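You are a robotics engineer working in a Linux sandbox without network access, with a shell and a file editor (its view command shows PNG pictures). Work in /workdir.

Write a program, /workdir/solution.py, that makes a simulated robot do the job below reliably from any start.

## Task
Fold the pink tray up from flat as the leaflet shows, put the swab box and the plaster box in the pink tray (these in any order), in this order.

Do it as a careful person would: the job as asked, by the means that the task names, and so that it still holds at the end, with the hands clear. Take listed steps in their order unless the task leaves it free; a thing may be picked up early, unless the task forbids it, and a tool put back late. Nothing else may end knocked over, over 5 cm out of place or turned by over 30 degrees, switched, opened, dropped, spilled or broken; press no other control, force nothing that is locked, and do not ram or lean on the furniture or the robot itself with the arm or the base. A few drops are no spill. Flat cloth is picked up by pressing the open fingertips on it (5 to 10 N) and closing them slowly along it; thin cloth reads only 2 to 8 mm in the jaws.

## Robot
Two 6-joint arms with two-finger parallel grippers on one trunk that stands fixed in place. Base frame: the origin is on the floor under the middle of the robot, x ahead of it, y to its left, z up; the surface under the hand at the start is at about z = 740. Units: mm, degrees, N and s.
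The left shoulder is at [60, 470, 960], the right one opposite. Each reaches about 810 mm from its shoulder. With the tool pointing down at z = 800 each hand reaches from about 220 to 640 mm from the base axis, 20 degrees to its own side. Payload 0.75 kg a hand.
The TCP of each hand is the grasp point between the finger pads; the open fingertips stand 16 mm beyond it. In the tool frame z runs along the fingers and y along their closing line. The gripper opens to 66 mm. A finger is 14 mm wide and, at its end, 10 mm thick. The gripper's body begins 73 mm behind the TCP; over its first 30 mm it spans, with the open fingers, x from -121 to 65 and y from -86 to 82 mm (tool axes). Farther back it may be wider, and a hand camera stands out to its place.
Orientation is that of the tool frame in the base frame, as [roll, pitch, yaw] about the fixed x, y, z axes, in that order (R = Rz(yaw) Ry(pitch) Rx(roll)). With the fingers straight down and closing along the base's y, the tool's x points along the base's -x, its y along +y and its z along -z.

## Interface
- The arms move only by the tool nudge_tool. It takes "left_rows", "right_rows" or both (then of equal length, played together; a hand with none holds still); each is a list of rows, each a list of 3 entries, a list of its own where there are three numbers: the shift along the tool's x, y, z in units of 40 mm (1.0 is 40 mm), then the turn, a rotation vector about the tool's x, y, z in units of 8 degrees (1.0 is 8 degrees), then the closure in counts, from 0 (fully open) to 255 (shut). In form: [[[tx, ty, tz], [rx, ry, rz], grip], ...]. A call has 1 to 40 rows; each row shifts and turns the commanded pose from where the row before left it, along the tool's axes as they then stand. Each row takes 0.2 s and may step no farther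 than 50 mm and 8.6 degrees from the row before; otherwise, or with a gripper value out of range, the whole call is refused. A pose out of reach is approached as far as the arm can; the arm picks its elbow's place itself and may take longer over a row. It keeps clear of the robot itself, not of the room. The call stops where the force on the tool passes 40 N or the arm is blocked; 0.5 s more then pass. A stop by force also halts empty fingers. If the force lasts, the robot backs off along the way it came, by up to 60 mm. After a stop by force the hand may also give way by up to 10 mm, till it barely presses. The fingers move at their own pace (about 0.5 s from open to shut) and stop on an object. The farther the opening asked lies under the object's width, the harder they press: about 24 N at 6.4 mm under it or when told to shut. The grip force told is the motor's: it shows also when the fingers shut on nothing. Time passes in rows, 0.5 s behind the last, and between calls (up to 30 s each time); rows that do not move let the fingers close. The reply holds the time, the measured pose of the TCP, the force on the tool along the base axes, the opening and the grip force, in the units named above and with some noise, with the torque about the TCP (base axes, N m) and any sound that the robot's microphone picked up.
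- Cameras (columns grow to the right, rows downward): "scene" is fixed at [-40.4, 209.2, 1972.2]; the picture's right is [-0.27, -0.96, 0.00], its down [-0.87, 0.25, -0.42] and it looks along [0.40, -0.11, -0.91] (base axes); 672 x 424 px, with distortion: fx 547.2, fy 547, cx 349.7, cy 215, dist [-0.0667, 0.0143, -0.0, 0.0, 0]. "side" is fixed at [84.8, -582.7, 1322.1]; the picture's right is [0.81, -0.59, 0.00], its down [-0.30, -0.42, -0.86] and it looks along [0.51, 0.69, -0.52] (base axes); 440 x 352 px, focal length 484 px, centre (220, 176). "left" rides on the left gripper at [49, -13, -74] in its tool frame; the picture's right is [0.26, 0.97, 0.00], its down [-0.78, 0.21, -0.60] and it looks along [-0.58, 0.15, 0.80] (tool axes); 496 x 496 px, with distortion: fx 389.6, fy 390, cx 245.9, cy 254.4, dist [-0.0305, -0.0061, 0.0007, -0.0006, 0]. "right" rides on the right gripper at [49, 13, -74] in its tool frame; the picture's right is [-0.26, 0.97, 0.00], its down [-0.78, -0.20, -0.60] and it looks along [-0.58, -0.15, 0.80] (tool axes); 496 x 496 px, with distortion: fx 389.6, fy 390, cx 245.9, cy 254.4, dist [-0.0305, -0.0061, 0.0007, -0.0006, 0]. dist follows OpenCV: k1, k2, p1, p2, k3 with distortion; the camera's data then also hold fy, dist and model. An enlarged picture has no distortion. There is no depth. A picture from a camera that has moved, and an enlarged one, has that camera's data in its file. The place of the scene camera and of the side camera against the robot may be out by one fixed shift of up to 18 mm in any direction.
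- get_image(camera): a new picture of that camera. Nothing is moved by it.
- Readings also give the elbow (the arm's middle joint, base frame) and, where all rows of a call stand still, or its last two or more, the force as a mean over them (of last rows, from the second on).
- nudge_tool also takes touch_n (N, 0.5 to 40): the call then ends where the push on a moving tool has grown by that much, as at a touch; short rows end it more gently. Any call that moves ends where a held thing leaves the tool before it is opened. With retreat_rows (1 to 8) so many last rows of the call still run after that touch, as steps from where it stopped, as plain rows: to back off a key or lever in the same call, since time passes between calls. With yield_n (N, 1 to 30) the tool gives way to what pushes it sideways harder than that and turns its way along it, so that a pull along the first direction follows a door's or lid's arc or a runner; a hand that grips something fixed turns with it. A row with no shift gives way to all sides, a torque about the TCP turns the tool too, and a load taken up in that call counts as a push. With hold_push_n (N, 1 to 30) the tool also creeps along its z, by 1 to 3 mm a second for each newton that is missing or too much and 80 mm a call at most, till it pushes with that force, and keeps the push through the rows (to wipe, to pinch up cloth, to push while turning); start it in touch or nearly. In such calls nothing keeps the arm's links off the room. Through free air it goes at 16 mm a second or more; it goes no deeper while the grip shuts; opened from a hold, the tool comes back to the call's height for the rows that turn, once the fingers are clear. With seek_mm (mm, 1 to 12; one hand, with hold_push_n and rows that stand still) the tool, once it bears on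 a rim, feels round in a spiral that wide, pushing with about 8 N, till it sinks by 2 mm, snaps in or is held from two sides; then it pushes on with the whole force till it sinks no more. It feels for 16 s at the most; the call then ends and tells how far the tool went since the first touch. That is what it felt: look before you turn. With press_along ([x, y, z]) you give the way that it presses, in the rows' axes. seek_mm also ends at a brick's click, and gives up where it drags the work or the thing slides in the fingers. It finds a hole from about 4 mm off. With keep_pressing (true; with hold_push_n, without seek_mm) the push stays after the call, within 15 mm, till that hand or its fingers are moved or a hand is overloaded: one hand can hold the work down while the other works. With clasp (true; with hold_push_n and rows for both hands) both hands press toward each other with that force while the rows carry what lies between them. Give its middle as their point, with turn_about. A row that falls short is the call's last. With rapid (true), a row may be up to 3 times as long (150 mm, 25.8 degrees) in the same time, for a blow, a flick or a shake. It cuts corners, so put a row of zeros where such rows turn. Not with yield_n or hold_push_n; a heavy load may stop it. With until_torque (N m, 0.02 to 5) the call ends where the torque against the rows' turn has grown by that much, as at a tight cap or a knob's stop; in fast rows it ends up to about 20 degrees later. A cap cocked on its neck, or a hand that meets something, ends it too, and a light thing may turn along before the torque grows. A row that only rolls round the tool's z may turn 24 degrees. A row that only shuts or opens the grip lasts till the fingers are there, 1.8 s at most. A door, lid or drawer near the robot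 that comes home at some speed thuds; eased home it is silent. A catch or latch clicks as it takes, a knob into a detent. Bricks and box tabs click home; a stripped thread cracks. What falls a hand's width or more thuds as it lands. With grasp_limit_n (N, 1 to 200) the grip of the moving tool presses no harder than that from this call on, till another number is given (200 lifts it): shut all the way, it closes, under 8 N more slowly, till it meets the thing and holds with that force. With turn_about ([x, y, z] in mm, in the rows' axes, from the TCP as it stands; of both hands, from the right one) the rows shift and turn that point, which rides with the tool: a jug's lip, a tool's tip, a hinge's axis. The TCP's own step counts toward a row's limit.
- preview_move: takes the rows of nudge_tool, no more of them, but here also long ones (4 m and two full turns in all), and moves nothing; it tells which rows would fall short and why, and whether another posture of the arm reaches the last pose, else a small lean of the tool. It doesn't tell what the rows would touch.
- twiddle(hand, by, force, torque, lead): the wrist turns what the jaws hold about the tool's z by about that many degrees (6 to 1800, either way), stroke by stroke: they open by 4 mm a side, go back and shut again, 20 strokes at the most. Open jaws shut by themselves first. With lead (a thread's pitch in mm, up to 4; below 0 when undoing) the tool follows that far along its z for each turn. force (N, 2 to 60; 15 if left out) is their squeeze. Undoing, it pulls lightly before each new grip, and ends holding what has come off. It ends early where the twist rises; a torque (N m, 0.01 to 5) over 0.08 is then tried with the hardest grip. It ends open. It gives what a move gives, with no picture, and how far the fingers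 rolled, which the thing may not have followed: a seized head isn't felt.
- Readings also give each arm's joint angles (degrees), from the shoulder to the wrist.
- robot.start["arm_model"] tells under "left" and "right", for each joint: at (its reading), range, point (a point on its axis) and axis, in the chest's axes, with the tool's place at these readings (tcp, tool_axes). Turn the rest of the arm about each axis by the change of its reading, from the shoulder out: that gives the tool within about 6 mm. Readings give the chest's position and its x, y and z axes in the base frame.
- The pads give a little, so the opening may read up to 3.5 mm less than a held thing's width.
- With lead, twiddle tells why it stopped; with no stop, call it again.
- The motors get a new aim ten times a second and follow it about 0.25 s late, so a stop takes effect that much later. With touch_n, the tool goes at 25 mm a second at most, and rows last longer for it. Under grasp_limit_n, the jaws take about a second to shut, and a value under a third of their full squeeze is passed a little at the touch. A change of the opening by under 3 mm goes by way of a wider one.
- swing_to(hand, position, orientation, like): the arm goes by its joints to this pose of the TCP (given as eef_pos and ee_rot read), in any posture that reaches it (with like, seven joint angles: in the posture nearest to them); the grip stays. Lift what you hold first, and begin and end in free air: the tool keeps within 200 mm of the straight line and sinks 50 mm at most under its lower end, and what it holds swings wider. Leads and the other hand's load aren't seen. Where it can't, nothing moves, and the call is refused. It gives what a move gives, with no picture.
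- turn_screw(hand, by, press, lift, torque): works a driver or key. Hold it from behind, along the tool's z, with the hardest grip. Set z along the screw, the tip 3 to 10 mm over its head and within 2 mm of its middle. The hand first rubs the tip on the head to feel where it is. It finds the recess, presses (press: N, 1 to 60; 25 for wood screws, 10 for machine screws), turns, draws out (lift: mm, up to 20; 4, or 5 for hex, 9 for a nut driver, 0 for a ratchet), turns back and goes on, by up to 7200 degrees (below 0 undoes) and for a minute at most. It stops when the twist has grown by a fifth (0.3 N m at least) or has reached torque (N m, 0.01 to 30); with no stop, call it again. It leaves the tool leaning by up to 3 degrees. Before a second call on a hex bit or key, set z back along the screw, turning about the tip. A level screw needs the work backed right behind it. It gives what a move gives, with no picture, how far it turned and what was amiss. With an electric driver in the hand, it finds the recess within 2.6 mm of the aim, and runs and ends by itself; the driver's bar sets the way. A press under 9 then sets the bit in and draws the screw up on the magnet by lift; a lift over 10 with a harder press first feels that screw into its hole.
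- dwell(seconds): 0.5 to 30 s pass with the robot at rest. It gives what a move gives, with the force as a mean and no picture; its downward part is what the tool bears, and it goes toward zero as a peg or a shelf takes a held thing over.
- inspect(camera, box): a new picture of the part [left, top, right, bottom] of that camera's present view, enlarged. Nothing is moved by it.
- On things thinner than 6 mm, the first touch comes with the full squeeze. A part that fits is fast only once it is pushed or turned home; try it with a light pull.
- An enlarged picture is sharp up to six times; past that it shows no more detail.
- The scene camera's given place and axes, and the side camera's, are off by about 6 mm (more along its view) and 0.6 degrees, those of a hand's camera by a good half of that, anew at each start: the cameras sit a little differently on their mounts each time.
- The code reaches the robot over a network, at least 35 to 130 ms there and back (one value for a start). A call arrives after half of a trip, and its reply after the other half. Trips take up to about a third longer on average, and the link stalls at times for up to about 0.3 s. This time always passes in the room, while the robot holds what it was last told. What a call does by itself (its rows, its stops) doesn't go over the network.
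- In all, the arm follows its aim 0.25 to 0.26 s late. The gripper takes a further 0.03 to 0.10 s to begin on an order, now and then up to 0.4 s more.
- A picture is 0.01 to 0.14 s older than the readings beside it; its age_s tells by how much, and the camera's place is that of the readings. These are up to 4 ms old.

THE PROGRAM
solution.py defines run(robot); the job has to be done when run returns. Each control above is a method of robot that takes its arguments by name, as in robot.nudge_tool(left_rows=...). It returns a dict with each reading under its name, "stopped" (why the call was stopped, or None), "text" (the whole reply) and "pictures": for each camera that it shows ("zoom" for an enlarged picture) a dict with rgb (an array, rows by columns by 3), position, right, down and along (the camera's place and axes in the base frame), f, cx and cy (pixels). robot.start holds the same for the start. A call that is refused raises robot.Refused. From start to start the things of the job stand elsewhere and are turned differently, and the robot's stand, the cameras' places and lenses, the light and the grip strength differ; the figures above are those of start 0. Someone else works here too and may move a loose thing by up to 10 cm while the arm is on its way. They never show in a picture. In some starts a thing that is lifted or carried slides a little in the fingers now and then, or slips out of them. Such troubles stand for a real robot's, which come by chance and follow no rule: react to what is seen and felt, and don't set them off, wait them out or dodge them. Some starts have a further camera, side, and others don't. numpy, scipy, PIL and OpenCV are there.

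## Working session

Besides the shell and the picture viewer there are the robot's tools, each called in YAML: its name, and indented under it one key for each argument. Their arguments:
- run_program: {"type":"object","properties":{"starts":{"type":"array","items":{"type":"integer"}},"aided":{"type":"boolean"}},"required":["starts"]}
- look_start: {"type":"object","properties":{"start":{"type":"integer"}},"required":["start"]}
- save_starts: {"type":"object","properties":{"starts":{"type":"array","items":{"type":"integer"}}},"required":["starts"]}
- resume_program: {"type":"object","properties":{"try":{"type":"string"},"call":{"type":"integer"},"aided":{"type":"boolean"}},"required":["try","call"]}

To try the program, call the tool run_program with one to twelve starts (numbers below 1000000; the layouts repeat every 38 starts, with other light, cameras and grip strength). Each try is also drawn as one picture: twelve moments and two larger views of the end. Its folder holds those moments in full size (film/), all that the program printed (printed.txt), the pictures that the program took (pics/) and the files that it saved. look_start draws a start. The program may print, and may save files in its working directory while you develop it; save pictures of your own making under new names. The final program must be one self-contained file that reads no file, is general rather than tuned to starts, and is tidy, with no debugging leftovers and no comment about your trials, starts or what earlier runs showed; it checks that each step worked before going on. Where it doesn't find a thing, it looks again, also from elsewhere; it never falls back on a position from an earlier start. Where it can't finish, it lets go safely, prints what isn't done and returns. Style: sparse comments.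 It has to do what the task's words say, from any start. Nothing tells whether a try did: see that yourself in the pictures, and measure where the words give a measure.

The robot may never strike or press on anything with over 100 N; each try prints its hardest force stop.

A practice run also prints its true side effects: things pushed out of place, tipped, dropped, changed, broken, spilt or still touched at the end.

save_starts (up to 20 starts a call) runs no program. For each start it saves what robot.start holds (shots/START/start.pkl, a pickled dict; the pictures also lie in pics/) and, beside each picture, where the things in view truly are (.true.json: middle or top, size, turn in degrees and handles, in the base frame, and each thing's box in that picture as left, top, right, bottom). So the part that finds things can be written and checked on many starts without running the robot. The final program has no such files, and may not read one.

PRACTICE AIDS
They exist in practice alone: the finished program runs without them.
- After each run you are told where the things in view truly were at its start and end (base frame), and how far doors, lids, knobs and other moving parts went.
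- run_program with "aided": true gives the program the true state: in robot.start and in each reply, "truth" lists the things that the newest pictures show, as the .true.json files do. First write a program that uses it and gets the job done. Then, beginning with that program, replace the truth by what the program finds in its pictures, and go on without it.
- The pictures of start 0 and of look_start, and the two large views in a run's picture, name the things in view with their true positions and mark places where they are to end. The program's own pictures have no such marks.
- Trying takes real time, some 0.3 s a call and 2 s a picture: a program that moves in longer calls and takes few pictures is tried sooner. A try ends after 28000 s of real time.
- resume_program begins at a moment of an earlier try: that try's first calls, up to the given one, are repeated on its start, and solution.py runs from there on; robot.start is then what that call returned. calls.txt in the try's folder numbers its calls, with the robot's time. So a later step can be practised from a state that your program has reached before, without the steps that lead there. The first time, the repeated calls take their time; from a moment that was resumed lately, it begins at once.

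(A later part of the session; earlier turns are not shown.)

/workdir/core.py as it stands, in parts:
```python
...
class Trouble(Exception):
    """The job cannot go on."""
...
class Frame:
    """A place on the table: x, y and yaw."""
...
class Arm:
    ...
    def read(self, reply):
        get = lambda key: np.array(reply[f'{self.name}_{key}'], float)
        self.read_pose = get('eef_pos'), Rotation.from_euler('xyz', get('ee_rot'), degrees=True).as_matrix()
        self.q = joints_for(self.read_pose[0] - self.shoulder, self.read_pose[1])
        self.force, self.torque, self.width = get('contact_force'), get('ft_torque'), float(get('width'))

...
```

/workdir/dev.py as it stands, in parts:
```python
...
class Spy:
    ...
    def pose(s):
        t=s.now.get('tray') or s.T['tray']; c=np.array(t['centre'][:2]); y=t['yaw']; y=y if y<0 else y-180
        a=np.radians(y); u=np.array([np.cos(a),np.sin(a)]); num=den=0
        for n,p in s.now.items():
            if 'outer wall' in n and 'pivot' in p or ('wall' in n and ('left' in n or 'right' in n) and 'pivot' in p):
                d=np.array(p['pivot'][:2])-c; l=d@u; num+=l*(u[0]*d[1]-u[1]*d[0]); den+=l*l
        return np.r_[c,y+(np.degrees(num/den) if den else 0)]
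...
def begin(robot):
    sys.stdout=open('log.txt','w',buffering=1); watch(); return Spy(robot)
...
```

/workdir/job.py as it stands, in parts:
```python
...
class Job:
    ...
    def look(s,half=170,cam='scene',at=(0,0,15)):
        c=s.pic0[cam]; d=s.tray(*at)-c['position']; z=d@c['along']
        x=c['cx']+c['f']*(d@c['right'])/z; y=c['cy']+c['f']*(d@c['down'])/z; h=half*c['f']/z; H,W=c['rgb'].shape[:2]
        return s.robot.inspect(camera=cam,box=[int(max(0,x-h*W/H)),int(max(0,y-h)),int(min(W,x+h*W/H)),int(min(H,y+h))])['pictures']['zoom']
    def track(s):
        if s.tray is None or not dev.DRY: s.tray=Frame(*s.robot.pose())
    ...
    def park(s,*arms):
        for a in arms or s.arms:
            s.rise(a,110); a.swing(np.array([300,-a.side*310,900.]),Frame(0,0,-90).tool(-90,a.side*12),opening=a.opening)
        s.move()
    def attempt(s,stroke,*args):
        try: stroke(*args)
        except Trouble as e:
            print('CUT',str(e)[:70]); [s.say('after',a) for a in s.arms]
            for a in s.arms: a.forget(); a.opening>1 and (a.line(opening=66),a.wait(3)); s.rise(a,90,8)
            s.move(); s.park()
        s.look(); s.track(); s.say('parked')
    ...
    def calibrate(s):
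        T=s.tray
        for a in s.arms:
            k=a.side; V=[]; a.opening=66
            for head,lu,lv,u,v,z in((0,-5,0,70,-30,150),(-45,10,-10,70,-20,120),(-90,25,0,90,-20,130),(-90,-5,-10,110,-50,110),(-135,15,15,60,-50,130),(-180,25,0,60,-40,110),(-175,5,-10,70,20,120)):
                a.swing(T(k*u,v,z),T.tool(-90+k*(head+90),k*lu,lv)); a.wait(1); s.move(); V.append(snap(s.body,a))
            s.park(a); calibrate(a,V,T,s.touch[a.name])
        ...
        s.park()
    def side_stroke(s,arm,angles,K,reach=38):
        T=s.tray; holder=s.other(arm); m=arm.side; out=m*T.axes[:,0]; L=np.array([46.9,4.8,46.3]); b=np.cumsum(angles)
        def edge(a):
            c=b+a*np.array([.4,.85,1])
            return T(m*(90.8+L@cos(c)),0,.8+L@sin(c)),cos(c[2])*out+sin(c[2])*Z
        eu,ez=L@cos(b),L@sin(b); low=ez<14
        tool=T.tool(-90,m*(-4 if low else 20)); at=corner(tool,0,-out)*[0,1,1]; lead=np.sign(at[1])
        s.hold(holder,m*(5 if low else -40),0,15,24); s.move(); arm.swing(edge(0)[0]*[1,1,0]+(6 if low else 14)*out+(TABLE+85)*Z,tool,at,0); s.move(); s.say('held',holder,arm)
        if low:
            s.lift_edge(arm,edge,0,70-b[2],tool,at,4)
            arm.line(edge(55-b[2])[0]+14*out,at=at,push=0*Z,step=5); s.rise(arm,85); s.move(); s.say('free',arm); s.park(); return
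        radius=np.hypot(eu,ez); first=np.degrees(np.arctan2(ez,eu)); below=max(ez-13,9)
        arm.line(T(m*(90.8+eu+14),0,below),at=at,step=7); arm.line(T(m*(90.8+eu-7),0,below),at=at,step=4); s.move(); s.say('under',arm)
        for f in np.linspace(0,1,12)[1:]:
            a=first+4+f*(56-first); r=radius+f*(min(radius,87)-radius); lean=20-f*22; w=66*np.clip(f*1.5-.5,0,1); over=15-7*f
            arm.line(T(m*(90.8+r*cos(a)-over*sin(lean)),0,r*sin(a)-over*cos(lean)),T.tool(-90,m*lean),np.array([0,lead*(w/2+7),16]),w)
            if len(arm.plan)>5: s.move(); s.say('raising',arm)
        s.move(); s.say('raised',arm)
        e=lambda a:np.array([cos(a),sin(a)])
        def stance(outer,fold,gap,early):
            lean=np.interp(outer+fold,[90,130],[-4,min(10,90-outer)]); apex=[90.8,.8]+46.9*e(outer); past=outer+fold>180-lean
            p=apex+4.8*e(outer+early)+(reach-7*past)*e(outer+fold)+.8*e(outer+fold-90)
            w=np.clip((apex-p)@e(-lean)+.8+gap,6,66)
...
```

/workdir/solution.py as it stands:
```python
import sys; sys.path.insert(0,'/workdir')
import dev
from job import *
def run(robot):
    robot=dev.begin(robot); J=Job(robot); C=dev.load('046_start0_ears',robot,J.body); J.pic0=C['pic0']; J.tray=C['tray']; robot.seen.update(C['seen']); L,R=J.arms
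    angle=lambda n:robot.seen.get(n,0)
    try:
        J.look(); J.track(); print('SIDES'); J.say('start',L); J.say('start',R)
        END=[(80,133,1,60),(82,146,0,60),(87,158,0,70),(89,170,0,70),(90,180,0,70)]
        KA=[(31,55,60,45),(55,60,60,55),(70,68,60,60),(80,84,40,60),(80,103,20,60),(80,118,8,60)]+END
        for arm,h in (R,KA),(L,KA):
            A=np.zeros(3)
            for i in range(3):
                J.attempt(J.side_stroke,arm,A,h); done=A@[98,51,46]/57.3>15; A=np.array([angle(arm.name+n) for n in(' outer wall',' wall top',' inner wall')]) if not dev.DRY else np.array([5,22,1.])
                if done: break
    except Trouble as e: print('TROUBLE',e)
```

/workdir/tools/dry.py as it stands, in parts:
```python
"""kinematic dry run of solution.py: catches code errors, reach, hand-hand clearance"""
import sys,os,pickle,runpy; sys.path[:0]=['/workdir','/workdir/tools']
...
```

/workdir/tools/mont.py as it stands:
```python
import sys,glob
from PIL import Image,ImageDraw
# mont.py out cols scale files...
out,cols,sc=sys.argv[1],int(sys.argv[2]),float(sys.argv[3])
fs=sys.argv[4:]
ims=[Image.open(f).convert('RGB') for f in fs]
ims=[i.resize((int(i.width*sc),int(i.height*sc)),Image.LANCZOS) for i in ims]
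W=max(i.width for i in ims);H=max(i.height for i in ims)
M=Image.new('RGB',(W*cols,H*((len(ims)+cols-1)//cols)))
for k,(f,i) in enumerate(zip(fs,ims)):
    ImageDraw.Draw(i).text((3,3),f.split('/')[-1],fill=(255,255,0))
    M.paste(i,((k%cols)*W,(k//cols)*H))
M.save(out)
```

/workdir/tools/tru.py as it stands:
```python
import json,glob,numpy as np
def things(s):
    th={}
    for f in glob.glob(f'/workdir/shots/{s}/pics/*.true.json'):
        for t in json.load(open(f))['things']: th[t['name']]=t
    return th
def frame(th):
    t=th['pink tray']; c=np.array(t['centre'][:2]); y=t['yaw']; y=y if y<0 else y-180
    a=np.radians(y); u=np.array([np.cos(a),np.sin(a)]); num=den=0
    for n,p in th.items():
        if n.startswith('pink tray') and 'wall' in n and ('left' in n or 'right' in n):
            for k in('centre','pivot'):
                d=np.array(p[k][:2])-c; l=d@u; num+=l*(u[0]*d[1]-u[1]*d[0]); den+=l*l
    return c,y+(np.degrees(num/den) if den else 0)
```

View /workdir/runs/047_start0/film.png

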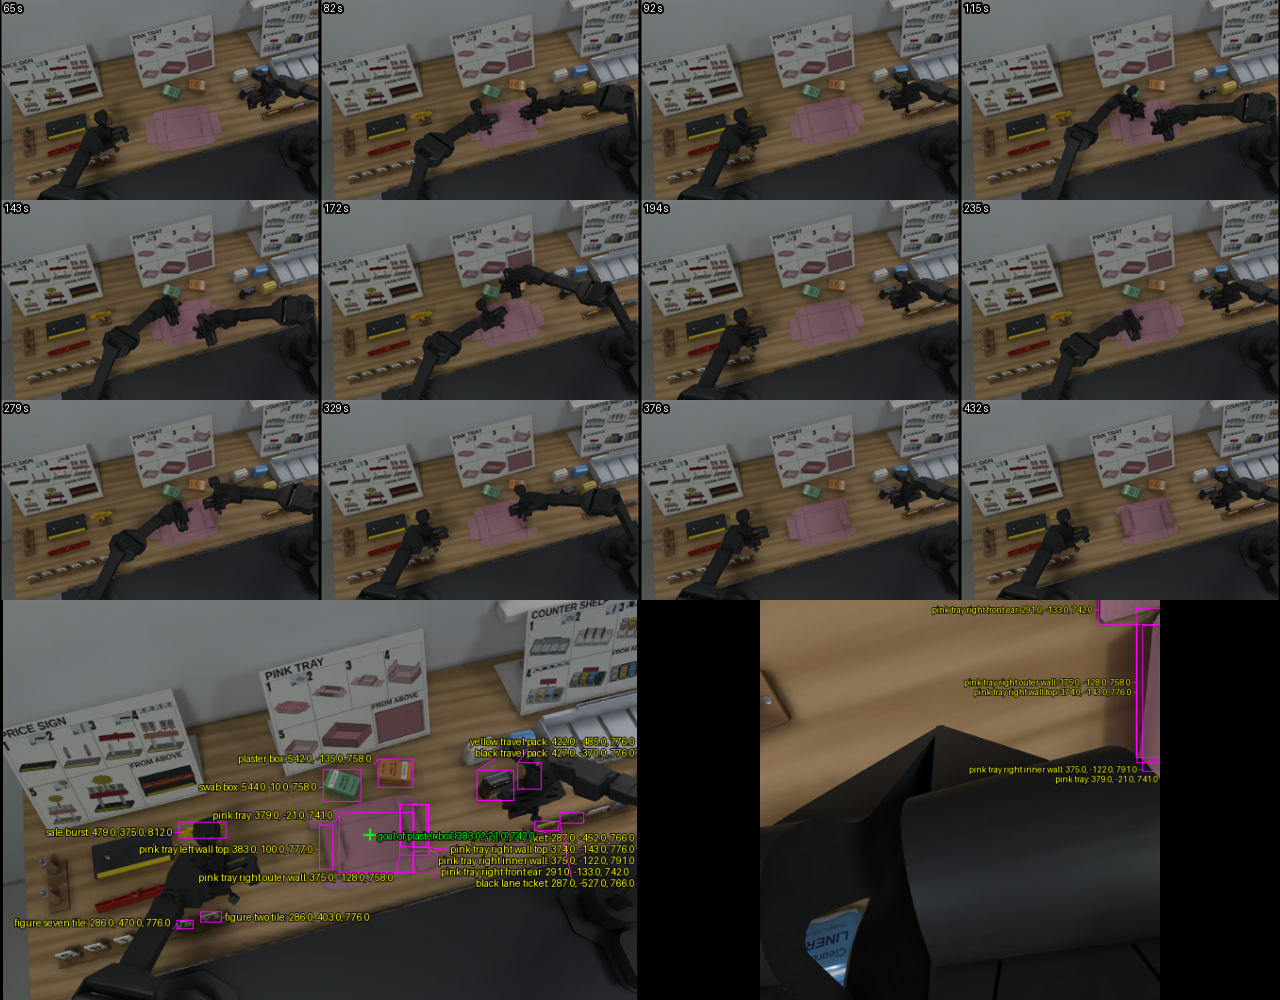

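```bash
cd /workdir
python - <<'E'
import sys; sys.path.insert(0,'tools')
import tru,numpy as np
for s in range(38):
    t=tru.things(s); c,y=tru.frame(t); o=f'{s:2d} tray {c[0]:.0f},{c[1]:4.0f},{y:4.0f} '
    for n in('swab box','plaster box'):
        b=t.get(n); 
        if not b: o+=' ?'; continue
        a=np.radians(b['yaw']); near=b['centre'][0]-27*abs(np.cos(a))-43*abs(np.sin(a)); o+=f"| {b['centre'][0]:.0f},{b['centre'][1]:4.0f},{b['yaw']%180:3.0f} n{near:.0f} "
    b=t.get('sale burst'); o+=f"| burst {b['centre'][0]:.0f},{b['centre'][1]:.0f}" if b else ''
    print(o)
E
```

```text
 0 tray 391,  92,-112 | 544,  10,144 n497 | 542,-135,156 n500 | burst 479,375
 1 tray 359,  70, -70 | 532,   4,171 n499 | 559,-166,  4 n529 | burst 480,325
 2 tray 371,  73,-122 | 528, -28,172 n495 | 536,-208,167 n500 | burst 480,325
 3 tray 364, -29,-122 | 549, 246,117 n498 | 580,  50,173 n548 
 4 tray 392, 139, -86 | 551, 132,107 n502 | 499,-157,115 n449 | burst 480,425
 5 tray 388,-109, -85 | 585,  66,173 n553 | 600, -97,159 n559 
 6 tray 328,  20,-117 | 537,  87,114 n487 | 531, -84, 91 n488 | burst 480,325
 7 tray 367,-144,-101 | 546, 101,156 n504 | 548,-116,123 n497 | burst 480,325
 8 tray 354,  76, -81 | 545,  64, 47 n495 | 553,-143,126 n502 | burst 480,325
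 9 tray 388, -63, -84 | 555,  19, 55 n504 | 556,-103, 53 n505 | burst 480,225
10 tray 391, 129, -95 | 550, 213, 10 n516 | 544,  72, 67 n494 
11 tray 367, 128, -88 | 558, 120,128 n507 | 545, -33,  4 n515 | burst 480,525
12 tray 389,  95, -88 | 557,-110,163 n519 | 548,  32, 38 n500 | burst 480,425
13 tray 369,  39, -67 | 544, 183, 70 n494 | 522,-125, 20 n482 | burst 480,425
14 tray 383,  65,-102 | 555, -41, 99 n508 | 546,-174,124 n495 | burst 479,325
15 tray 367,-139,-104 | 483, 199, 82 n437 | 552, -85,159 n511 
16 tray 396,  -9, -80 | 585, 146,137 n536 | 600,-189,159 n559 
17 tray 338,  67, -93 | 541, 120,159 n500 | 519, -92,113 n469 
18 tray 386, 134, -71 | 544, 174,145 n497 | 548,-107,131 n498 | burst 479,425
19 tray 335,  64, -92 | 539, 120, 18 n500 | 538, -89,111 n488 | burst 480,425
20 tray 408, 102, -80 | 543, 122,175 n512 | 526, -83, 62 n475 | burst 480,425
21 tray 314,  29, -95 | 542, -38, 85 n497 | 554,-221,  5 n523 | burst 480,325
22 tray 457,   3,-103 | 582, 194,154 n539 | 567,-179,167 n531 | burst 530,375
23 tray 406, 127, -86 | 553, 203, 94 n508 | 551,  88,175 n520 | burst 479,525
24 tray 382,  10,-110 | 553, 126, 99 n506 | 550,-156,138 n501 
25 tray 353,  67,-121 | 557, 129,161 n517 | 488,-118, 83 n442 | burst 479,425
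26 tray 366, 109, -53 | 545, 125,121 n494 | 507,-159,160 n467 | burst 479,425
27 tray 382,  91, -83 | 536, 254, 89 n493 | 570,   6,177 n541 | burst 480,425
28 tray 417, -59, -58 | 613,  89,  9 n580 | 599,-103, 59 n548 
29 tray 401, 109,-109 | 558,  20,168 n523 | 517, 282,  0 n490 | burst 480,425
30 tray 363,  93, -67 | 560, 295,131 n510 | 458,-156, 21 n417 | burst 480,425
31 tray 437,  82, -96 | 598,  88, 51 n548 | 597,-104, 86 n552 | burst 530,475
32 tray 401, 155,-117 | 551,  65,  0 n524 | 506,-156,109 n457 | burst 480,425
33 tray 403, 104, -97 | 553, 305,175 n522 | 484, -65,  4 n454 
34 tray 354, -38,-108 | 515, 249,131 n465 | 562,   6,167 n526 | burst 480,425
35 tray 347,  49, -86 | 551, 192,157 n509 | 548,-106, 54 n497 | burst 480,425
36 tray 333, 180,-109 | 553, 210,123 n502 | 549, -45,109 n500 | burst 479,475
37 tray 401, 144, -87 | 501, 333, 54 n450 | 513, -16,  3 n484 | burst 480,525
```

```bash
cd /workdir; ls runs/046_start0/pics/*.png | xargs -n1 basename | tr '\n' ' '; f=($(ls runs/046_start0/pics/*.png)); python tools/mont.py view/m.png 2 1 ${f[2]} ${f[4]} ${f[6]} ${f[10]} ${f[11]} ${f[15]}
```

```text
051_zoom.png 052_zoom.png 075_zoom.png 089_zoom.png 102_zoom.png 115_zoom.png 126_zoom.png 138_zoom.png 149_zoom.png 160_zoom.png 170_zoom.png 179_zoom.png 190_zoom.png 207_zoom.png 214_zoom.png 220_zoom.png 231_zoom.png 249_zoom.png 254_zoom.png 
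```

View /workdir/view/m.png

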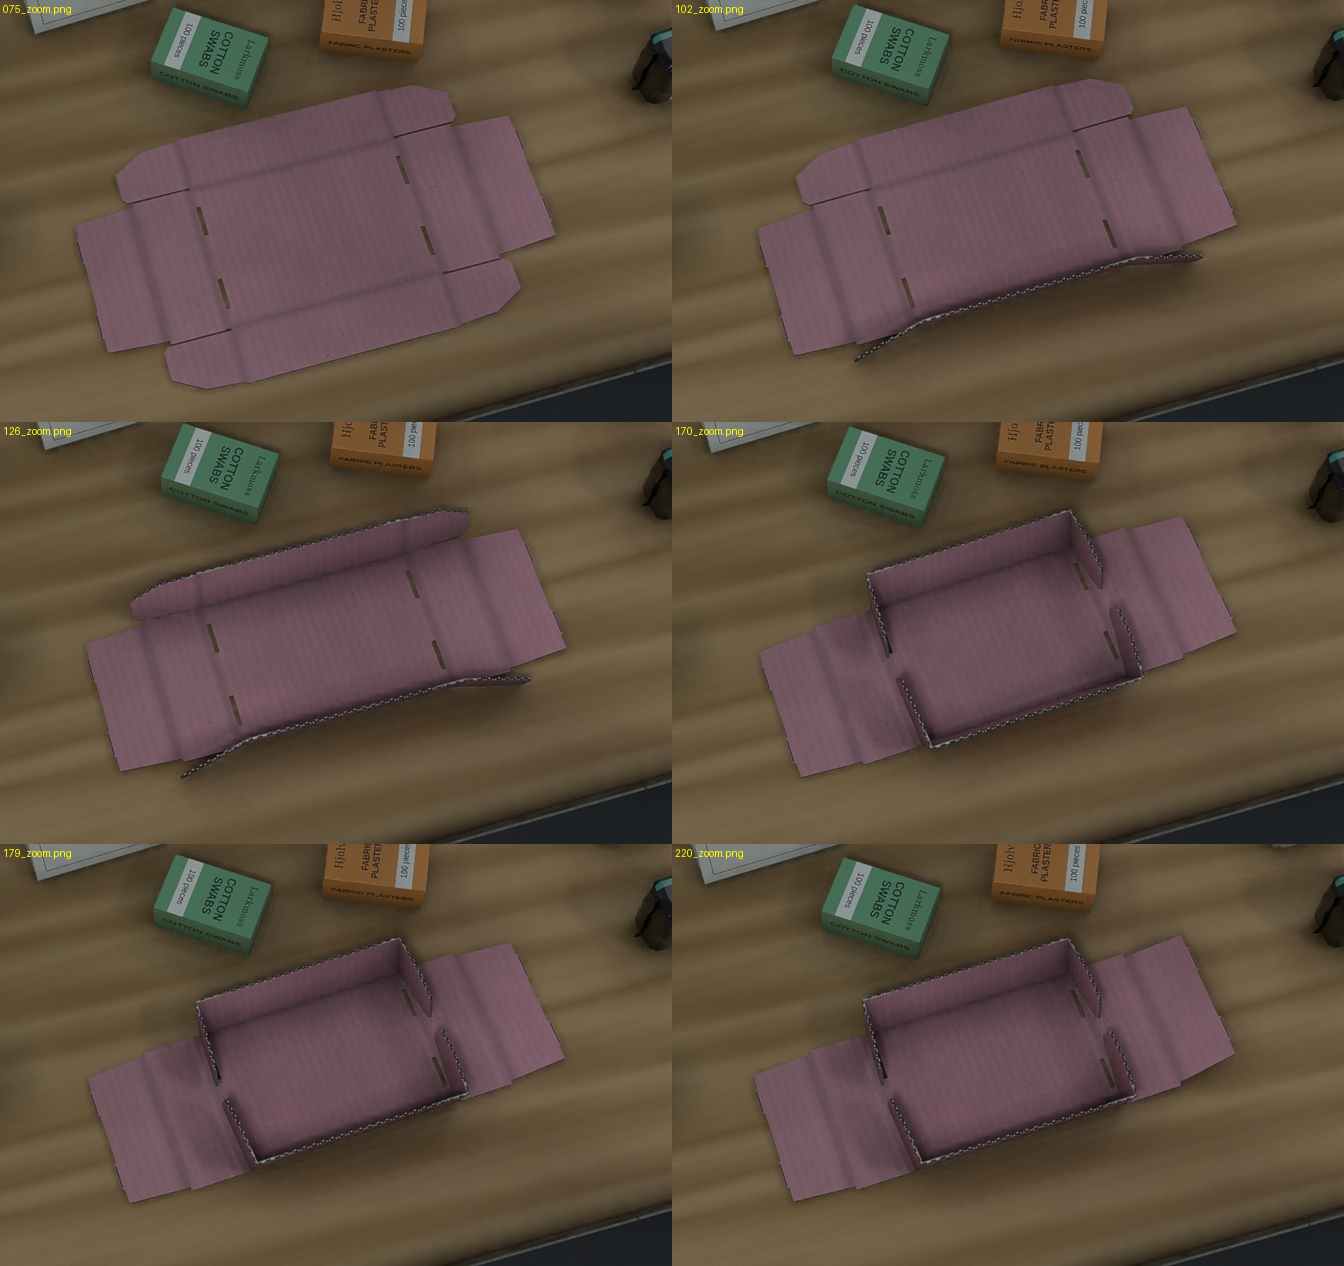

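```bash
cd /workdir; python - <<'E'
s=open('job.py').read()
s=s.replace("def side_stroke(s,arm,angles,K,reach=38):","def side_stroke(s,arm,angles,K,reach=35):")
s=s.replace("over=15-7*f","over=13-2*f").replace("min(radius,87)-radius","min(radius,84)-radius")
open('job.py','w').write(s)
open('solution.py','w').write('''import sys; sys.path.insert(0,'/workdir')
import dev
from job import *
def run(robot):
    robot=dev.begin(robot); J=Job(robot); J.pic0=robot.start['pictures']; L,R=J.arms
    angle=lambda n:robot.seen.get(n,0)
    try:
        J.track(); J.park(); goal=Frame(381,np.clip(J.tray.pose[1],-25,25),-89)
        J.attempt(J.drag,goal); J.calibrate(); J.look(); J.track()
        if J.tray.pose[0]<376 or J.tray.pose[0]>392 or abs(J.tray.pose[2]+90)>5: J.attempt(J.drag,goal)
        for k,n in((-1,'front wall'),(1,'back wall')):
            over=163; a=0
            for i in range(6):
                if dev.DRY: a=(0,40,88)[i]
                if a>71: break
                if a>55: over+=6
                J.attempt(J.wall_stroke,k,R,a,over,i); a=angle(n)
            if a<=71: raise Trouble('wall')
        print('EARS')
        for arm in R,L:
          for k,n in((1,'back'),(-1,'front')):
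            over=168; a=-5
            for i in range(3):
                if dev.DRY: a=(0,88)[i]
                if a>80: break
                if a>50: over+=90-a
                J.attempt(J.ear_stroke,k,arm,a,over); a=angle(f'{arm.name} {n} ear')
            if a<=80: raise Trouble('ear')
        print('SIDES'); J.attempt(J.straighten,R)
        END=[(80,133,1,60),(82,146,0,60),(87,158,0,70),(89,170,0,70),(90,180,0,70)]
        KA=[(31,55,60,45),(55,60,60,55),(68,72,60,60),(75,88,40,60),(78,103,20,60),(78,118,8,60)]+END
        for arm,h in (R,KA),(L,KA):
            A=np.zeros(3)
            for i in range(3):
                J.attempt(J.side_stroke,arm,A,h); done=A@[98,51,46]/57.3>15; A=np.array([angle(arm.name+n) for n in(' outer wall',' wall top',' inner wall')]) if not dev.DRY else np.array([5,22,1.])
                if done: break
    except Trouble as e: print('TROUBLE',e)
''')
E
cat > tools/logs.sh <<'E'
#!/bin/bash
# logs.sh N pattern-from width
for d in $(ls -d /workdir/runs/* | tail -${1:-1}); do echo $d; sed -n "/${2:-.}/,\$p" $d/log.txt | grep -v -e held -e stale -e holder -e lifting -e straight ${X:+-e "$X"} | sed 's/z0 t0 //; s/  */ /g; s/\[ /[/g; s/\. / /g' | cut -c1-${3:-200}; done
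E
chmod +x tools/logs.sh; python tools/dry.py 5
```

```text
call 107: hands 24 plate 135
call 108: hands 24 plate 114
call 125: hands 24 plate 132
call 126: hands 24 plate 109
dry run ended;
```

run_program:
  starts: [5,16,22]
  aided: true

```text
start 5: the program ran to its end; ended at 602 s after 222 calls; force stops 1, the hardest at 40 N; side effects: none; picture: runs/048_start5/film.png
truly, at the start (base frame, mm): pink tray middle [388.0, -109.0, 741.0], turned -85.0 degrees; swab box middle [585.0, 66.0, 758.0], turned -7.0 degrees; pink tray inside top [392.0, -109.0, 742.0], turned -85.0 degrees; plaster box middle [600.0, -97.0, 758.0], turned 159.0 degrees; pink tray left inner wall middle [373.0, 56.0, 741.0], turned to 0.0 degrees (shut 90.0, open 0.0); pink tray left wall top middle [375.0, 31.0, 741.0], turned to 0.0 degrees (shut 90.0, open 0.0); pink tray left outer wall middle [378.0, 5.0, 741.0], turned to 0.0 degrees (shut 90.0, open 0.0); pink tray left front ear middle [295.0, -2.0, 741.0], turned to 0.0 degrees (shut 90.0, open 0.0); pink tray right outer wall middle [398.0, -223.0, 741.0], turned to 0.0 degrees (shut 90.0, open 0.0); pink tray right front ear middle [316.0, -231.0, 741.0], turned to 0.0 degrees (shut 90.0, open 0.0); pink tray right wall top middle [401.0, -249.0, 741.0], turned to 0.0 degrees (shut 90.0, open 0.0); pink tray right inner wall middle [403.0, -274.0, 741.0], turned to 0.0 degrees (shut 90.0, open 0.0); pink tray left back ear middle [460.0, 13.0, 741.0], turned to 0.0 degrees (shut 90.0, open 0.0); pink tray front wall middle [304.0, -117.0, 741.0], turned to 0.0 degrees (shut 90.0, open 0.0); pink tray right back ear middle [481.0, -216.0, 741.0], turned to 0.0 degrees (shut 90.0, open 0.0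); pink tray back wall middle [472.0, -101.0, 741.0], turned to -0.0 degrees (shut 90.0, open 0.0)
truly, at the end (base frame, mm): pink tray middle [393.0, -57.0, 741.0], turned -85.0 degrees; swab box middle [585.0, 66.0, 758.0], turned -7.0 degrees; pink tray inside top [397.0, -57.0, 742.0], turned -85.0 degrees; plaster box middle [600.0, -97.0, 758.0], turned 159.0 degrees; figure two tile middle [336.0, 303.0, 776.0], turned -90.0 degrees; figure seven tile middle [336.0, 370.0, 776.0], turned -90.0 degrees; pink tray right wall top middle [404.0, -178.0, 779.0], turned to 30.7 degrees (shut 90.0, open 0.0); pink tray right inner wall middle [402.0, -158.0, 792.0], turned to 73.3 degrees (shut 90.0, open 0.0); pink tray right front ear middle [361.0, -150.0, 768.0], turned to 88.2 degrees (shut 90.0, open 0.0); pink tray right outer wall middle [402.0, -163.0, 759.0], turned to 49.7 degrees (shut 90.0, open 0.0); sale burst middle [529.0, 275.0, 812.0], turned -90.0 degrees; pink tray right back ear middle [442.0, -143.0, 769.0], turned to 86.5 degrees (shut 90.0, open 0.0); figure rail middle [442.0, 470.0, 759.0], turned -88.0 degrees; black travel pack middle [477.0, -470.0, 776.0], turned 94.0 degrees; pink tray front wall middle [327.0, -63.0, 764.0], turned to 77.7 degrees (shut 90.0, open 0.0); pink tray left wall top middle [383.0, 61.0, 781.0], turned to 58.3 degrees (shut 90.0, open 0.0)
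truly, parts that move: pink tray left inner wall turns from 90 (shut) to 0 (open) degrees: 0 at the start, -0.1 to 92.4 on the way, 45.1 at the end; pink tray left wall top turns from 90 (shut) to 0 (open) degrees: 0 at the start, 0 to 100.4 on the way, 58.3 at the end; pink tray left outer wall turns from 90 (shut) to 0 (open) degrees: 0 at the start, 0 to 90.7 on the way, 52.3 at the end; pink tray left front ear turns from 90 (shut) to 0 (open) degrees: 0 at the start, -23.2 to 172 on the way, 87.8 at the end; pink tray right outer wall turns from 90 (shut) to 0 (open) degrees: 0 at the start, 0 to 92.9 on the way, 49.7 at the end; pink tray right front ear turns from 90 (shut) to 0 (open) degrees: 0 at the start, -23.2 to 169.1 on the way, 88.2 at the end; pink tray right wall top turns from 90 (shut) to 0 (open) degrees: 0 at the start, 0 to 55.9 on the way, 30.7 at the end; pink tray right inner wall turns from 90 (shut) to 0 (open) degrees: 0 at the start, 0 to 126.1 on the way, 73.3 at the end

start 16: the program ran to its end; ended at 650 s after 235 calls; force stops 0; side effects: none; picture: runs/048_start16/film.png
truly, at the start (base frame, mm): pink tray middle [396.0, -9.0, 741.0], turned -80.0 degrees; swab box middle [585.0, 146.0, 758.0], turned 137.0 degrees; pink tray inside top [400.0, -8.0, 742.0], turned -80.0 degrees; plaster box middle [600.0, -189.0, 758.0], turned -21.0 degrees; pink tray right inner wall middle [425.0, -172.0, 741.0], turned to 0.0 degrees (shut 90.0, open 0.0); pink tray right front ear middle [334.0, -137.0, 741.0], turned to 0.0 degrees (shut 90.0, open 0.0); pink tray right wall top middle [421.0, -147.0, 741.0], turned to 0.0 degrees (shut 90.0, open 0.0); pink tray right outer wall middle [416.0, -122.0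, 741.0], turned to 0.0 degrees (shut 90.0, open 0.0); pink tray right back ear middle [498.0, -108.0, 741.0], turned to 0.0 degrees (shut 90.0, open 0.0); pink tray front wall middle [313.0, -24.0, 741.0], turned to 0.0 degrees (shut 90.0, open 0.0); pink tray back wall middle [480.0, 6.0, 741.0], turned to -0.0 degrees (shut 90.0, open 0.0); black travel pack middle [477.0, -470.0, 776.0], turned 94.0 degrees; pink tray left front ear middle [295.0, 90.0, 741.0], turned to 0.0 degrees (shut 90.0, open 0.0); pink tray left outer wall middle [376.0, 104.0, 741.0], turned to 0.0 degrees (shut 90.0, open 0.0); figure rail middle [442.0, 470.0, 759.0], turned -88.0 degrees; white travel pack middle [582.0, -470.0, 776.0], turned -87.0 degrees
truly, at the end (base frame, mm): pink tray middle [397.0, -22.0, 741.0], turned -87.0 degrees; swab box middle [585.0, 146.0, 758.0], turned 137.0 degrees; pink tray inside top [401.0, -22.0, 742.0], turned -87.0 degrees; plaster box middle [600.0, -189.0, 758.0], turned -21.0 degrees; figure two tile middle [337.0, 302.0, 776.0], turned -90.0 degrees; figure seven tile middle [337.0, 369.0, 776.0], turned -90.0 degrees; figure zero tile middle [337.0, 437.0, 776.0], turned -90.0 degrees; pink tray right wall top middle [403.0, -142.0, 781.0], turned to 30.2 degrees (shut 90.0, open 0.0); sale burst middle [530.0, 275.0, 812.0], turned -90.0 degrees; pink tray right inner wall middle [402.0, -121.0, 792.0], turned to 73.1 degrees (shut 90.0, open 0.0); pink tray right front ear middle [362.0, -114.0, 768.0], turned to 86.5 degrees (shut 90.0, open 0.0); pink tray right outer wall middle [403.0, -127.0, 760.0], turned to 52.1 degrees (shut 90.0, open 0.0); figure rail middle [442.0, 470.0, 759.0], turned -88.0 degrees; pink tray left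 wall top middle [390.0, 97.0, 781.0], turned to 56.3 degrees (shut 90.0, open 0.0); black travel pack middle [477.0, -470.0, 776.0], turned 94.0 degrees; yellow lane ticket middle [337.0, -552.0, 766.0], turned -90.0 degrees
truly, parts that move: pink tray right inner wall turns from 90 (shut) to 0 (open) degrees: 0 at the start, 0 to 125.9 on the way, 73.1 at the end; pink tray right front ear turns from 90 (shut) to 0 (open) degrees: 0 at the start, -23 to 165.7 on the way, 86.5 at the end; pink tray right wall top turns from 90 (shut) to 0 (open) degrees: 0 at the start, 0 to 55.7 on the way, 30.2 at the end; pink tray right outer wall turns from 90 (shut) to 0 (open) degrees: 0 at the start, -0.1 to 94.9 on the way, 52.1 at the end; pink tray right back ear turns from 90 (shut) to 0 (open) degrees: 0 at the start, -8.5 to 160.5 on the way, 84.4 at the end; pink tray front wall turns from 90 (shut) to 0 (open) degrees: 0 at the start, 0 to 149.3 on the way, 77.8 at the end; pink tray back wall turns from 90 (shut) to 0 (open) degrees: -0 at the start, -0 to 142.7 on the way, 75 at the end; pink tray left front ear turns from 90 (shut) to 0 (open) degrees: 0 at the start, -23 to 169.2 on the way, 87.1 at the end

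start 22: the program ran to its end; ended at 609 s after 226 calls; force stops 1, the hardest at 40 N; side effects: none; picture: runs/048_start22/film.png
truly, at the start (base frame, mm): pink tray middle [457.0, 3.0, 741.0], turned -103.0 degrees; swab box middle [582.0, 194.0, 759.0], turned -26.0 degrees; pink tray inside top [461.0, 2.0, 742.0], turned -103.0 degrees; plaster box middle [567.0, -179.0, 758.0], turned -13.0 degrees; pink tray left front ear middle [401.0, 133.0, 741.0], turned to -0.0 degrees (shut 90.0, open 0.0); pink tray front wall middle [375.0, 21.0, 741.0], turned to -0.0 degrees (shut 90.0, open 0.0); pink tray left outer wall middle [482.0, 115.0, 741.0], turned to 0.0 degrees (shut 90.0, open 0.0); pink tray left wall top middle [488.0, 140.0, 741.0], turned to -0.0 degrees (shut 90.0, open 0.0); pink tray left inner wall middle [493.0, 165.0, 741.0], turned to -0.0 degrees (shut 90.0, open 0.0); pink tray right front ear middle [351.0, -91.0, 741.0], turned to -0.0 degrees (shut 90.0, open 0.0); pink tray left back ear middle [563.0, 97.0, 741.0], turned to 0.0 degrees (shut 90.0, open 0.0); black lane ticket middle [337.0, -528.0, 766.0], turned -90.0 degrees; pink tray back wall middle [540.0, -15.0, 741.0], turned to 0.0 degrees (shut 90.0, open 0.0); pink tray right outer wall middle [432.0, -109.0, 741.0], turned to 0.0 degrees (shut 90.0, open 0.0); sale burst middle [530.0, 375.0, 812.0], turned -90.0 degrees; figure two tile middle [337.0, 402.0, 776.0], turned -90.0 degrees
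truly, at the end (base frame, mm): pink tray middle [383.0, 6.0, 741.0], turned -91.0 degrees; swab box middle [550.0, 198.0, 758.0], turned -40.0 degrees; pink tray inside top [387.0, 6.0, 742.0], turned -91.0 degrees; plaster box middle [567.0, -179.0, 758.0], turned -13.0 degrees; figure two tile middle [337.0, 402.0, 776.0], turned -90.0 degrees; yellow lane ticket middle [337.0, -452.0, 766.0], turned -90.0 degrees; figure seven tile middle [337.0, 469.0, 776.0], turned -90.0 degrees; black travel pack middle [477.0, -370.0, 776.0], turned 94.0 degrees; sale burst middle [530.0, 375.0, 812.0], turned -90.0 degrees; pink tray right wall top middle [382.0, -116.0, 779.0], turned to 29.7 degrees (shut 90.0, open 0.0); black lane ticket middle [337.0, -528.0, 766.0], turned -90.0 degrees; pink tray right inner wall middle [382.0, -96.0, 792.0], turned to 73.3 degrees (shut 90.0, open 0.0); pink tray left wall top middle [384.0, 94.0, 788.0], turned to 87.9 degrees (shut 90.0, open 0.0); figure zero tile middle [337.0, 537.0, 776.0], turned -90.0 degrees; pink tray left front ear middle [348.0, 95.0, 766.0], turned to 89.6 degrees (shut 90.0, open 0.0); pink tray left outer wall middle [384.0, 96.0, 765.0], turned to 90.0 degrees (shut 90.0, open 0.0)
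truly, parts that move: pink tray left front ear turns from 90 (shut) to 0 (open) degrees: -0 at the start, -22.7 to 167.7 on the way, 89.6 at the end; pink tray front wall turns from 90 (shut) to 0 (open) degrees: -0 at the start, -0 to 149.1 on the way, 84.4 at the end; pink tray left outer wall turns from 90 (shut) to 0 (open) degrees: 0 at the start, -0.1 to 90.7 on the way, 90 at the end; pink tray left wall top turns from 90 (shut) to 0 (open) degrees: -0 at the start, -0 to 100.2 on the way, 87.9 at the end; pink tray left inner wall turns from 90 (shut) to 0 (open) degrees: -0 at the start, -0.1 to 97.8 on the way, 92 at the end; pink tray right front ear turns from 90 (shut) to 0 (open) degrees: -0 at the start, -22.7 to 165.6 on the way, 86 at the end; pink tray left back ear turns from 90 (shut) to 0 (open) degrees: 0 at the start, -8.6 to 164.4 on the way, 89.6 at the end; pink tray back wall turns from 90 (shut) to 0 (open) degrees: 0 at the start, 0 to 142.9 on the way, 84.4 at the end
```

```bash
cd /workdir; for d in $(ls -d runs/* | tail -3); do echo $d; grep -e parked -e CUT -e TROUBLE -e TEXT -e inl $d/log.txt | sed 's/z0 t0 //; s/  */ /g; s/\[ /[/g; s/\. / /g' | cut -c1-130; done
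```

```text
runs/048_start16
13 parked: [392 -12 -84.9] | 
left inl 1309 1801 rms 0.46 off [0.2 0.1 -0.5 -1.3 1.7 -3.9] sag [0.0, -0.04, 0.07, 0.27, 0.23, 0.0] bp [7 1.4 -1 ] mp [2.6 2.3 -3
right inl 1309 1756 rms 0.43 off [-0.1 -0.2 0.1 -0.1 -1.7 -3.5] sag [0.0, 0.02, 0.07, 0.14, 0.15, 0.0] bp [-3.2 -0.4 1.8] mp [-6.8
54 parked: [383 -10 -88.2] | 
64 parked: [384 -12 -86.6] | 
74 parked: [384 -13 -86.3] | 
83 parked: [384 -13 -86.1] | LFE=-12 RFE=-12
93 parked: [384 -13 -87.1] | LFE=-12 RFE=-12
102 parked: [385 -14 -87.4] | LFE=-12 RFE=-12
111 parked: [388 -19 -87.3] | LFE=-12 RFE=-12
120 parked: [389 -20 -86.8] | LFE=-12 RFE=89
129 parked: [389 -20 -86.8] | LFE=-11 RFE=89
138 parked: [391 -18 -87.3] | RFE=89
146 parked: [390 -18 -87.4] | RFE=89
156 parked: [392 -21 -87.5] | RFE=89 RIW=4 RWT=8
165 parked: [394 -24 -87.4] | RFE=89 RIW=7 RWT=18
195 parked: [396 -19 -87.1] | RFE=87 RIW=73 ROW=53 RWT=30
205 parked: [397 -17 -87.1] | LWT=17 RFE=87 RIW=73 ROW=53 RWT=30
235 parked: [397 -22 -86.9] | LWT=56 RFE=86 RIW=73 ROW=52 RWT=30
runs/048_start22
25 parked: [389 7 -91.6] | LWT=1
left inl 1297 1722 rms 0.45 off [0.5 -0.4 0.1 -1.9 -0.2 0.5] sag [0.0, -0.01, 0.05, 0.32, 0.21, 0.0] bp [-0.4 2.2 -1.4] mp [1.3 -1
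right inl 1341 1748 rms 0.45 off [-0.4 -0.1 -0.4 1.9 -0.9 0.7] sag [0.0, 0.0, -0.02, 0.17, 0.17, 0.0] bp [-3.8 -4.2 -0.5] mp [-0.8
TEXT 62 stops so far: 1, the hardest at 40 N / stopped in row 3 (left hand): the force on the tool passed its limit at 40 N (the r
CUT a move was cut short (stopped in row 3 (left hand): the force on the t
65 parked: [390 2 -89.6] | 
75 parked: [390 1 -87.9] | RFE=1
84 parked: [390 2 -87.8] | LFE=-12 RFE=-12
94 parked: [389 2 -89.8] | LFE=-12 RFE=-12
103 parked: [389 2 -90.] | LFE=-12 RFE=-12
112 parked: [390 3 -90.] | LFE=-12 RFE=-12
121 parked: [390 1 -90.] | LFE=-11
130 parked: [389 1 -90.] | LFE=-11
139 parked: [389 1 -90.] | RFE=88
146 parked: [388 1 -90.] | LFE=88
156 parked: [386 1 -90.2] | RFE=88 RWT=16
TEXT 172 stops so far: 1, the hardest at 40 N / stopped in row 4 (right hand): the held thing left the tool; the commanded pose is
186 parked: [385 5 -90.2] | LFE=87 RIW=74 RWT=30
196 parked: [384 5 -90.4] | LFE=87 LIW=2 LWT=20 RIW=74 RWT=30
226 parked: [383 6 -90.5] | LFE=90 LOW=90 LWT=88 RIW=73 RWT=30
runs/048_start5
22 parked: [384 -40 -86.8] | 
left inl 1240 1727 rms 0.60 off [0.2 -0.2 -0.1 -0.7 -1.4 3.4] sag [0.0, 0.01, 0.09, 0.3, -0.07, 0.0] bp [-2.8 2 0.1] mp [-2.5 1.5 
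right inl 1351 1960 rms 0.51 off [0.9 0.2 0.3 -3.1 -0.7 0.5] sag [0.0, -0.02, 0.0, 0.08, -0.04, 0.0] bp [-2 2.4 1.2] mp [-4.2 -2.8
63 parked: [384 -43 -85.1] | LWT=1
72 parked: [387 -45 -84.6] | RFE=-11
TEXT 77 stops so far: 1, the hardest at 40 N / stopped in row 7 (left hand): the force on the tool passed its limit at 40 N (the r
CUT a move was cut short (stopped in row 7 (left hand): the force on the t
80 parked: [382 -45 -86.4] | RFE=-11
90 parked: [383 -46 -86.6] | RFE=-11
99 parked: [385 -45 -87.2] | RFE=-11
108 parked: [385 -45 -87.1] | RBE=87 RFE=-11
117 parked: [387 -47 -87.] | RBE=87 RFE=89
126 parked: [385 -49 -86.8] | RBE=87 RFE=89
135 parked: [392 -53 -85.5] | RBE=85 RFE=89
142 parked: [393 -55 -85.5] | RBE=85 RFE=89
152 parked: [394 -58 -85.5] | RBE=85 RFE=89 RIW=16 ROW=5 RWT=5
TEXT 167 stops so far: 1, the hardest at 40 N / stopped in row 4 (right hand): the held thing left the tool; the commanded pose is
182 parked: [392 -52 -84.8] | RBE=86 RFE=88 RIW=74 ROW=52 RWT=30
192 parked: [393 -51 -84.9] | RBE=86 RFE=88 RIW=74 ROW=52 RWT=30
222 parked: [393 -57 -85.] | RBE=86 RFE=88 RIW=73 ROW=50 RWT=31
```

```bash
cd /workdir; f(){ sed -n "$2" runs/048_start$1/log.txt | sed 's/z0 t0 //; s/  */ /g; s/\[ /[/g; s/\. / /g; s/[LR][BF]E=[-0-9]* //g' | cut -c1-${3:-170}; }; echo 22L; f 22 '/^19[7-9] under\|^20[0-9] under/,$p' 260| sed 's/RIW.*//' ; echo 22R; f 22 '/^16[0-9] raised/,/free/p' | tail -17; echo 5L;  f 5 '/^20[0-9] roll .78 103/,$p' | sed 's/RIW.*//'
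```

```text
22L
199 under: l tip[-186.5 0 5.5] err[-2.6 -0 -2 ] F[5.7 3.8 -2.7] [384 5 -90.2] | BW=78 FW=80 LIW=4 LWT=23 
200 raising: l tip[-176.1 -1.7 39.3] err[-1.9 -1.7 -5 ] F[2.1 1.5 2.4] [384 5 -90.2] z1 t0 | BW=78 FW=80 LIW=12 LOW=14 LWT=40 
201 raised: l tip[-175.6 -1.2 60.8] err[-2.5 -1.2 -2.3] F[4 3 -0.7] [384 4 -90.2] z1 t1 | BW=79 FW=81 LIW=13 LOW=26 LWT=52 
202 roll [55 60.] w65.7: l tip[-145 -0.1 67.6] err[-3.2 -0 -4.9] F[-3.6 -2.1 -0.4] [384 4 -90.3] | BW=80 FW=81 LIW=12 LOW=56 LWT=51 
203 roll [68 72.] w65.8: l tip[-118.1 1.4 64.7] err[0.4 1.5 0.5] F[3 1.6 -1.6] [384 4 -90.3] | BW=80 FW=82 LIW=11 LOW=78 LWT=48 
204 roll [75 88.] w65.8: l tip[-104.8 1.4 54.3] err[0.8 1.4 0.7] F[2.7 1.9 -2.2] [384 4 -90.3] | BW=81 FW=82 LIW=13 LOW=85 LWT=63 
205 roll [78 103.] w52.1: l tip[-94.2 1.4 47 ] err[0.6 1.4 1.3] F[3.3 2.1 -3.5] [384 4 -90.3] | BW=82 FW=83 LIW=14 LOW=87 LWT=77 
206 roll [78 118.] w39.0: l tip[-84.5 1.5 43.7] err[4.2 1.5 4 ] F[1.5 3.2 -6.8] [384 4 -90.3] | BW=85 FW=84 LIW=19 LOW=91 LWT=80 
207 roll [80 133.] w27.1: l tip[-82.6 0.1 34 ] err[2 0.1 0.9] F[1.2 1.9 -3.5] [384 4 -90.3] | BW=85 FW=85 LIW=33 LOW=88 LWT=96 
208 roll [82 146.] w21.5: l tip[-83.5 -2 29.5] err[1.2 -2 1.1] F[1.6 3.2 -3.7] [384 4 -90.3] | BW=86 FW=86 LIW=45 LOW=89 LWT=100 
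210 roll [87 158.] w15.6: l tip[-85.3 -1.9 22.9] err[-0.8 -1.9 -1.2] F[3.9 2.7 -2.1] [383 6 -90.8] | BW=86 FW=86 LIW=61 LOW=89 LWT=99 
211 roll [89 170.] w13.6: l tip[-85.5 -1.6 22.5] err[0.9 -1.5 0.5] F[3.7 2.5 -3.2] [383 6 -90.8] | BW=86 FW=86 LIW=64 LOW=89 LWT=99 
212 roll [90 180.] w13.2: l tip[-85.4 -0.9 23.1] err[3.1 -0.9 1.8] F[2.7 2.9 -3 ] [383 6 -91.] | BW=85 FW=85 LIW=68 LOW=90 LWT=95 
213 light w10.2: l tip[-86.9 -0.8 23 ] err[1.6 -0.8 1.6] F[3.2 3.1 -8.4] [383 6 -91.] | BW=84 FW=84 LIW=91 LOW=91 LWT=78 
215 down w6.0: l tip[-88 -0.5 22.1] err[0.5 -0.5 2.8] F[2.3 2.2 -12 ] [384 5 -90.7] | BW=84 FW=84 LIW=98 LOW=90 LWT=83 
216 down w6.6: l tip[-89.1 -1.9 13.8] err[-0.6 -1.9 -3.5] F[-4 -2 -9.7] [384 5 -90.4] | BW=84 FW=84 LIW=92 LOW=90 LWT=88 
217 firm w6.1: l tip[-89.2 -2 13.4] err[-0.8 -1.9 -3.9] F[-2.4 -1.9 -13.3] [384 6 -90.4] | BW=84 FW=84 LIW=92 LOW=90 LWT=88 
218 down w6.1: l tip[-89.1 -2 13.3] err[-0.7 -1.9 -2 ] F[-1.2 -0.3 -17.7] [383 6 -90.5] | BW=84 FW=84 LIW=92 LOW=90 LWT=88 
219 down w6.2: l tip[-88.9 -2 12.4] err[-0.5 -1.9 -1 ] F[-0.7 -2.3 -19.2] [383 6 -90.5] | BW=84 FW=84 LIW=92 LOW=90 LWT=88 
221 eased w6.1: l tip[-88.9 -2 12 ] err[-0 0 -0.4] F[-1.6 -1.8 -7.7] [383 6 -90.5] | BW=84 FW=84 LIW=92 LOW=90 LWT=89 
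222 open w9.9: l tip[-89 -2.6 11.8] err[-0.1 -0.6 -0.6] F[-0.2 0.2 -1.3] [383 6 -90.5] | BW=84 FW=84 LIW=92 LOW=90 LWT=88 
223 wide w65.7: l tip[-82.4 -2.5 12 ] err[-1.6 -0.5 -0.4] F[4.8 3.2 -0.9] [383 6 -90.5] | BW=84 FW=84 LIW=92 LOW=90 LWT=88 
224 free: l tip[-82.5 -3.8 80.6] err[-1.7 -1.8 -4.4] F[0.5 -0.1 2.7] [383 6 -90.5] | BW=84 FW=84 LIW=92 LOW=90 LWT=88 
226 parked: [383 6 -90.5] | LOW=90 LWT=88 
22R
166 roll [78 118.] w38.5: r tip[84.4 1.3 47.3] err[-4.4 1.3 7.7] F[-7.3 5.9 -11.1] [387 -1 -90.2] | BW=78 FW=79 RIW=39 ROW=94 RWT=50
167 roll [80 133.] w26.8: r tip[78.3 1.8 46.9] err[-6.3 1.8 13.7] F[-8.7 7.7 -17.1] [387 -1 -90.2] | BW=79 FW=79 RIW=49 ROW=94 RWT=45
168 roll [82 146.] w24.4: r tip[79.4 2 45.8] err[-5.3 2 17.4] F[-5.3 5.7 -17.3] [387 -1 -90.2] | BW=79 FW=79 RIW=78 ROW=93 RWT=24
170 roll [87 158.] w17.4: r tip[85.1 0.1 25.9] err[0.5 0.1 1.9] F[-5 2.9 -6.3] [387 0 -90.] | BW=81 FW=81 RIW=109 ROW=89 RWT=46
171 roll [89 170.] w12.0: r tip[86.8 -0.3 23 ] err[0.3 -0.3 1 ] F[-5 3.2 -4.3] [387 1 -90.5] | BW=82 FW=82 RIW=115 ROW=90 RWT=53
TEXT 172 stops so far: 1, the hardest at 40 N / stopped in row 4 (right hand): the held thing left the tool; the commanded pose is now the measured one stopped in row 4 (
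172 roll [90 180.] w7.0: r tip[89.3 -0.6 20.6] err[0 0 0.] F[0.4 -0.6 -0.5] [387 1 -90.5] | BW=83 FW=83 RIW=123 ROW=90 RWT=55
173 light w5.3: r tip[89.2 -0.6 20.6] err[-0.1 0 0 ] F[0.8 -0.7 -0.2] [387 1 -90.5] | BW=83 FW=83 RIW=124 ROW=90 RWT=56
175 down w5.3: r tip[89 -0.1 20.5] err[-0.2 0.5 1.9] F[-1.8 -0.1 -18.5] [387 2 -90.5] | BW=83 FW=83 RIW=124 ROW=90 RWT=56
176 down w6.2: r tip[91.3 -2.4 8.4] err[2.1 -1.8 -8.2] F[2.8 -2.9 -6.6] [386 -1 -90.5] | BW=83 FW=83 RIW=124 ROW=90 RWT=56
177 firm w5.8: r tip[91.3 -2.3 7.9] err[2.1 -1.7 -8.7] F[3 -2.8 -14.4] [386 -1 -90.5] | BW=83 FW=83 RIW=124 ROW=90 RWT=56
178 down w5.8: r tip[91 -2.1 7.4] err[1.9 -1.5 -7.1] F[0.3 0.1 -15.9] [386 -1 -90.5] | BW=83 FW=83 RIW=124 ROW=90 RWT=56
179 down w6.1: r tip[91.2 -2.5 6.4] err[2.1 -1.9 -6.1] F[0.4 -1.7 -16.1] [386 -1 -90.5] | BW=83 FW=83 RIW=124 ROW=90 RWT=56
181 eased w5.8: r tip[90.4 -1.6 5.4] err[-0.8 0.8 -1 ] F[-0.9 1.1 -13.9] [386 0 -90.] | BW=83 FW=83 RIW=123 ROW=90 RWT=56
182 open w10.0: r tip[90.5 -1.5 4.7] err[-0.7 1 -1.7] F[0.3 -0.8 -1.3] [386 -2 -90.2] z1 t0 | BW=83 FW=83 RIW=125 ROW=90 RWT=50
183 wide w65.6: r tip[84.9 -4.7 4.1] err[1.7 -2.3 -2.3] F[-4.2 3.6 -1.5] [385 4 -90.4] | BW=75 FW=78 RIW=74 ROW=55 RWT=30
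184 free: r tip[84.8 -5.5 81.2] err[1.7 -3 -3.8] F[-0.9 0.1 1.7] [385 5 -90.4] | BW=75 FW=78 RIW=74 ROW=53 RWT=30
5L
```

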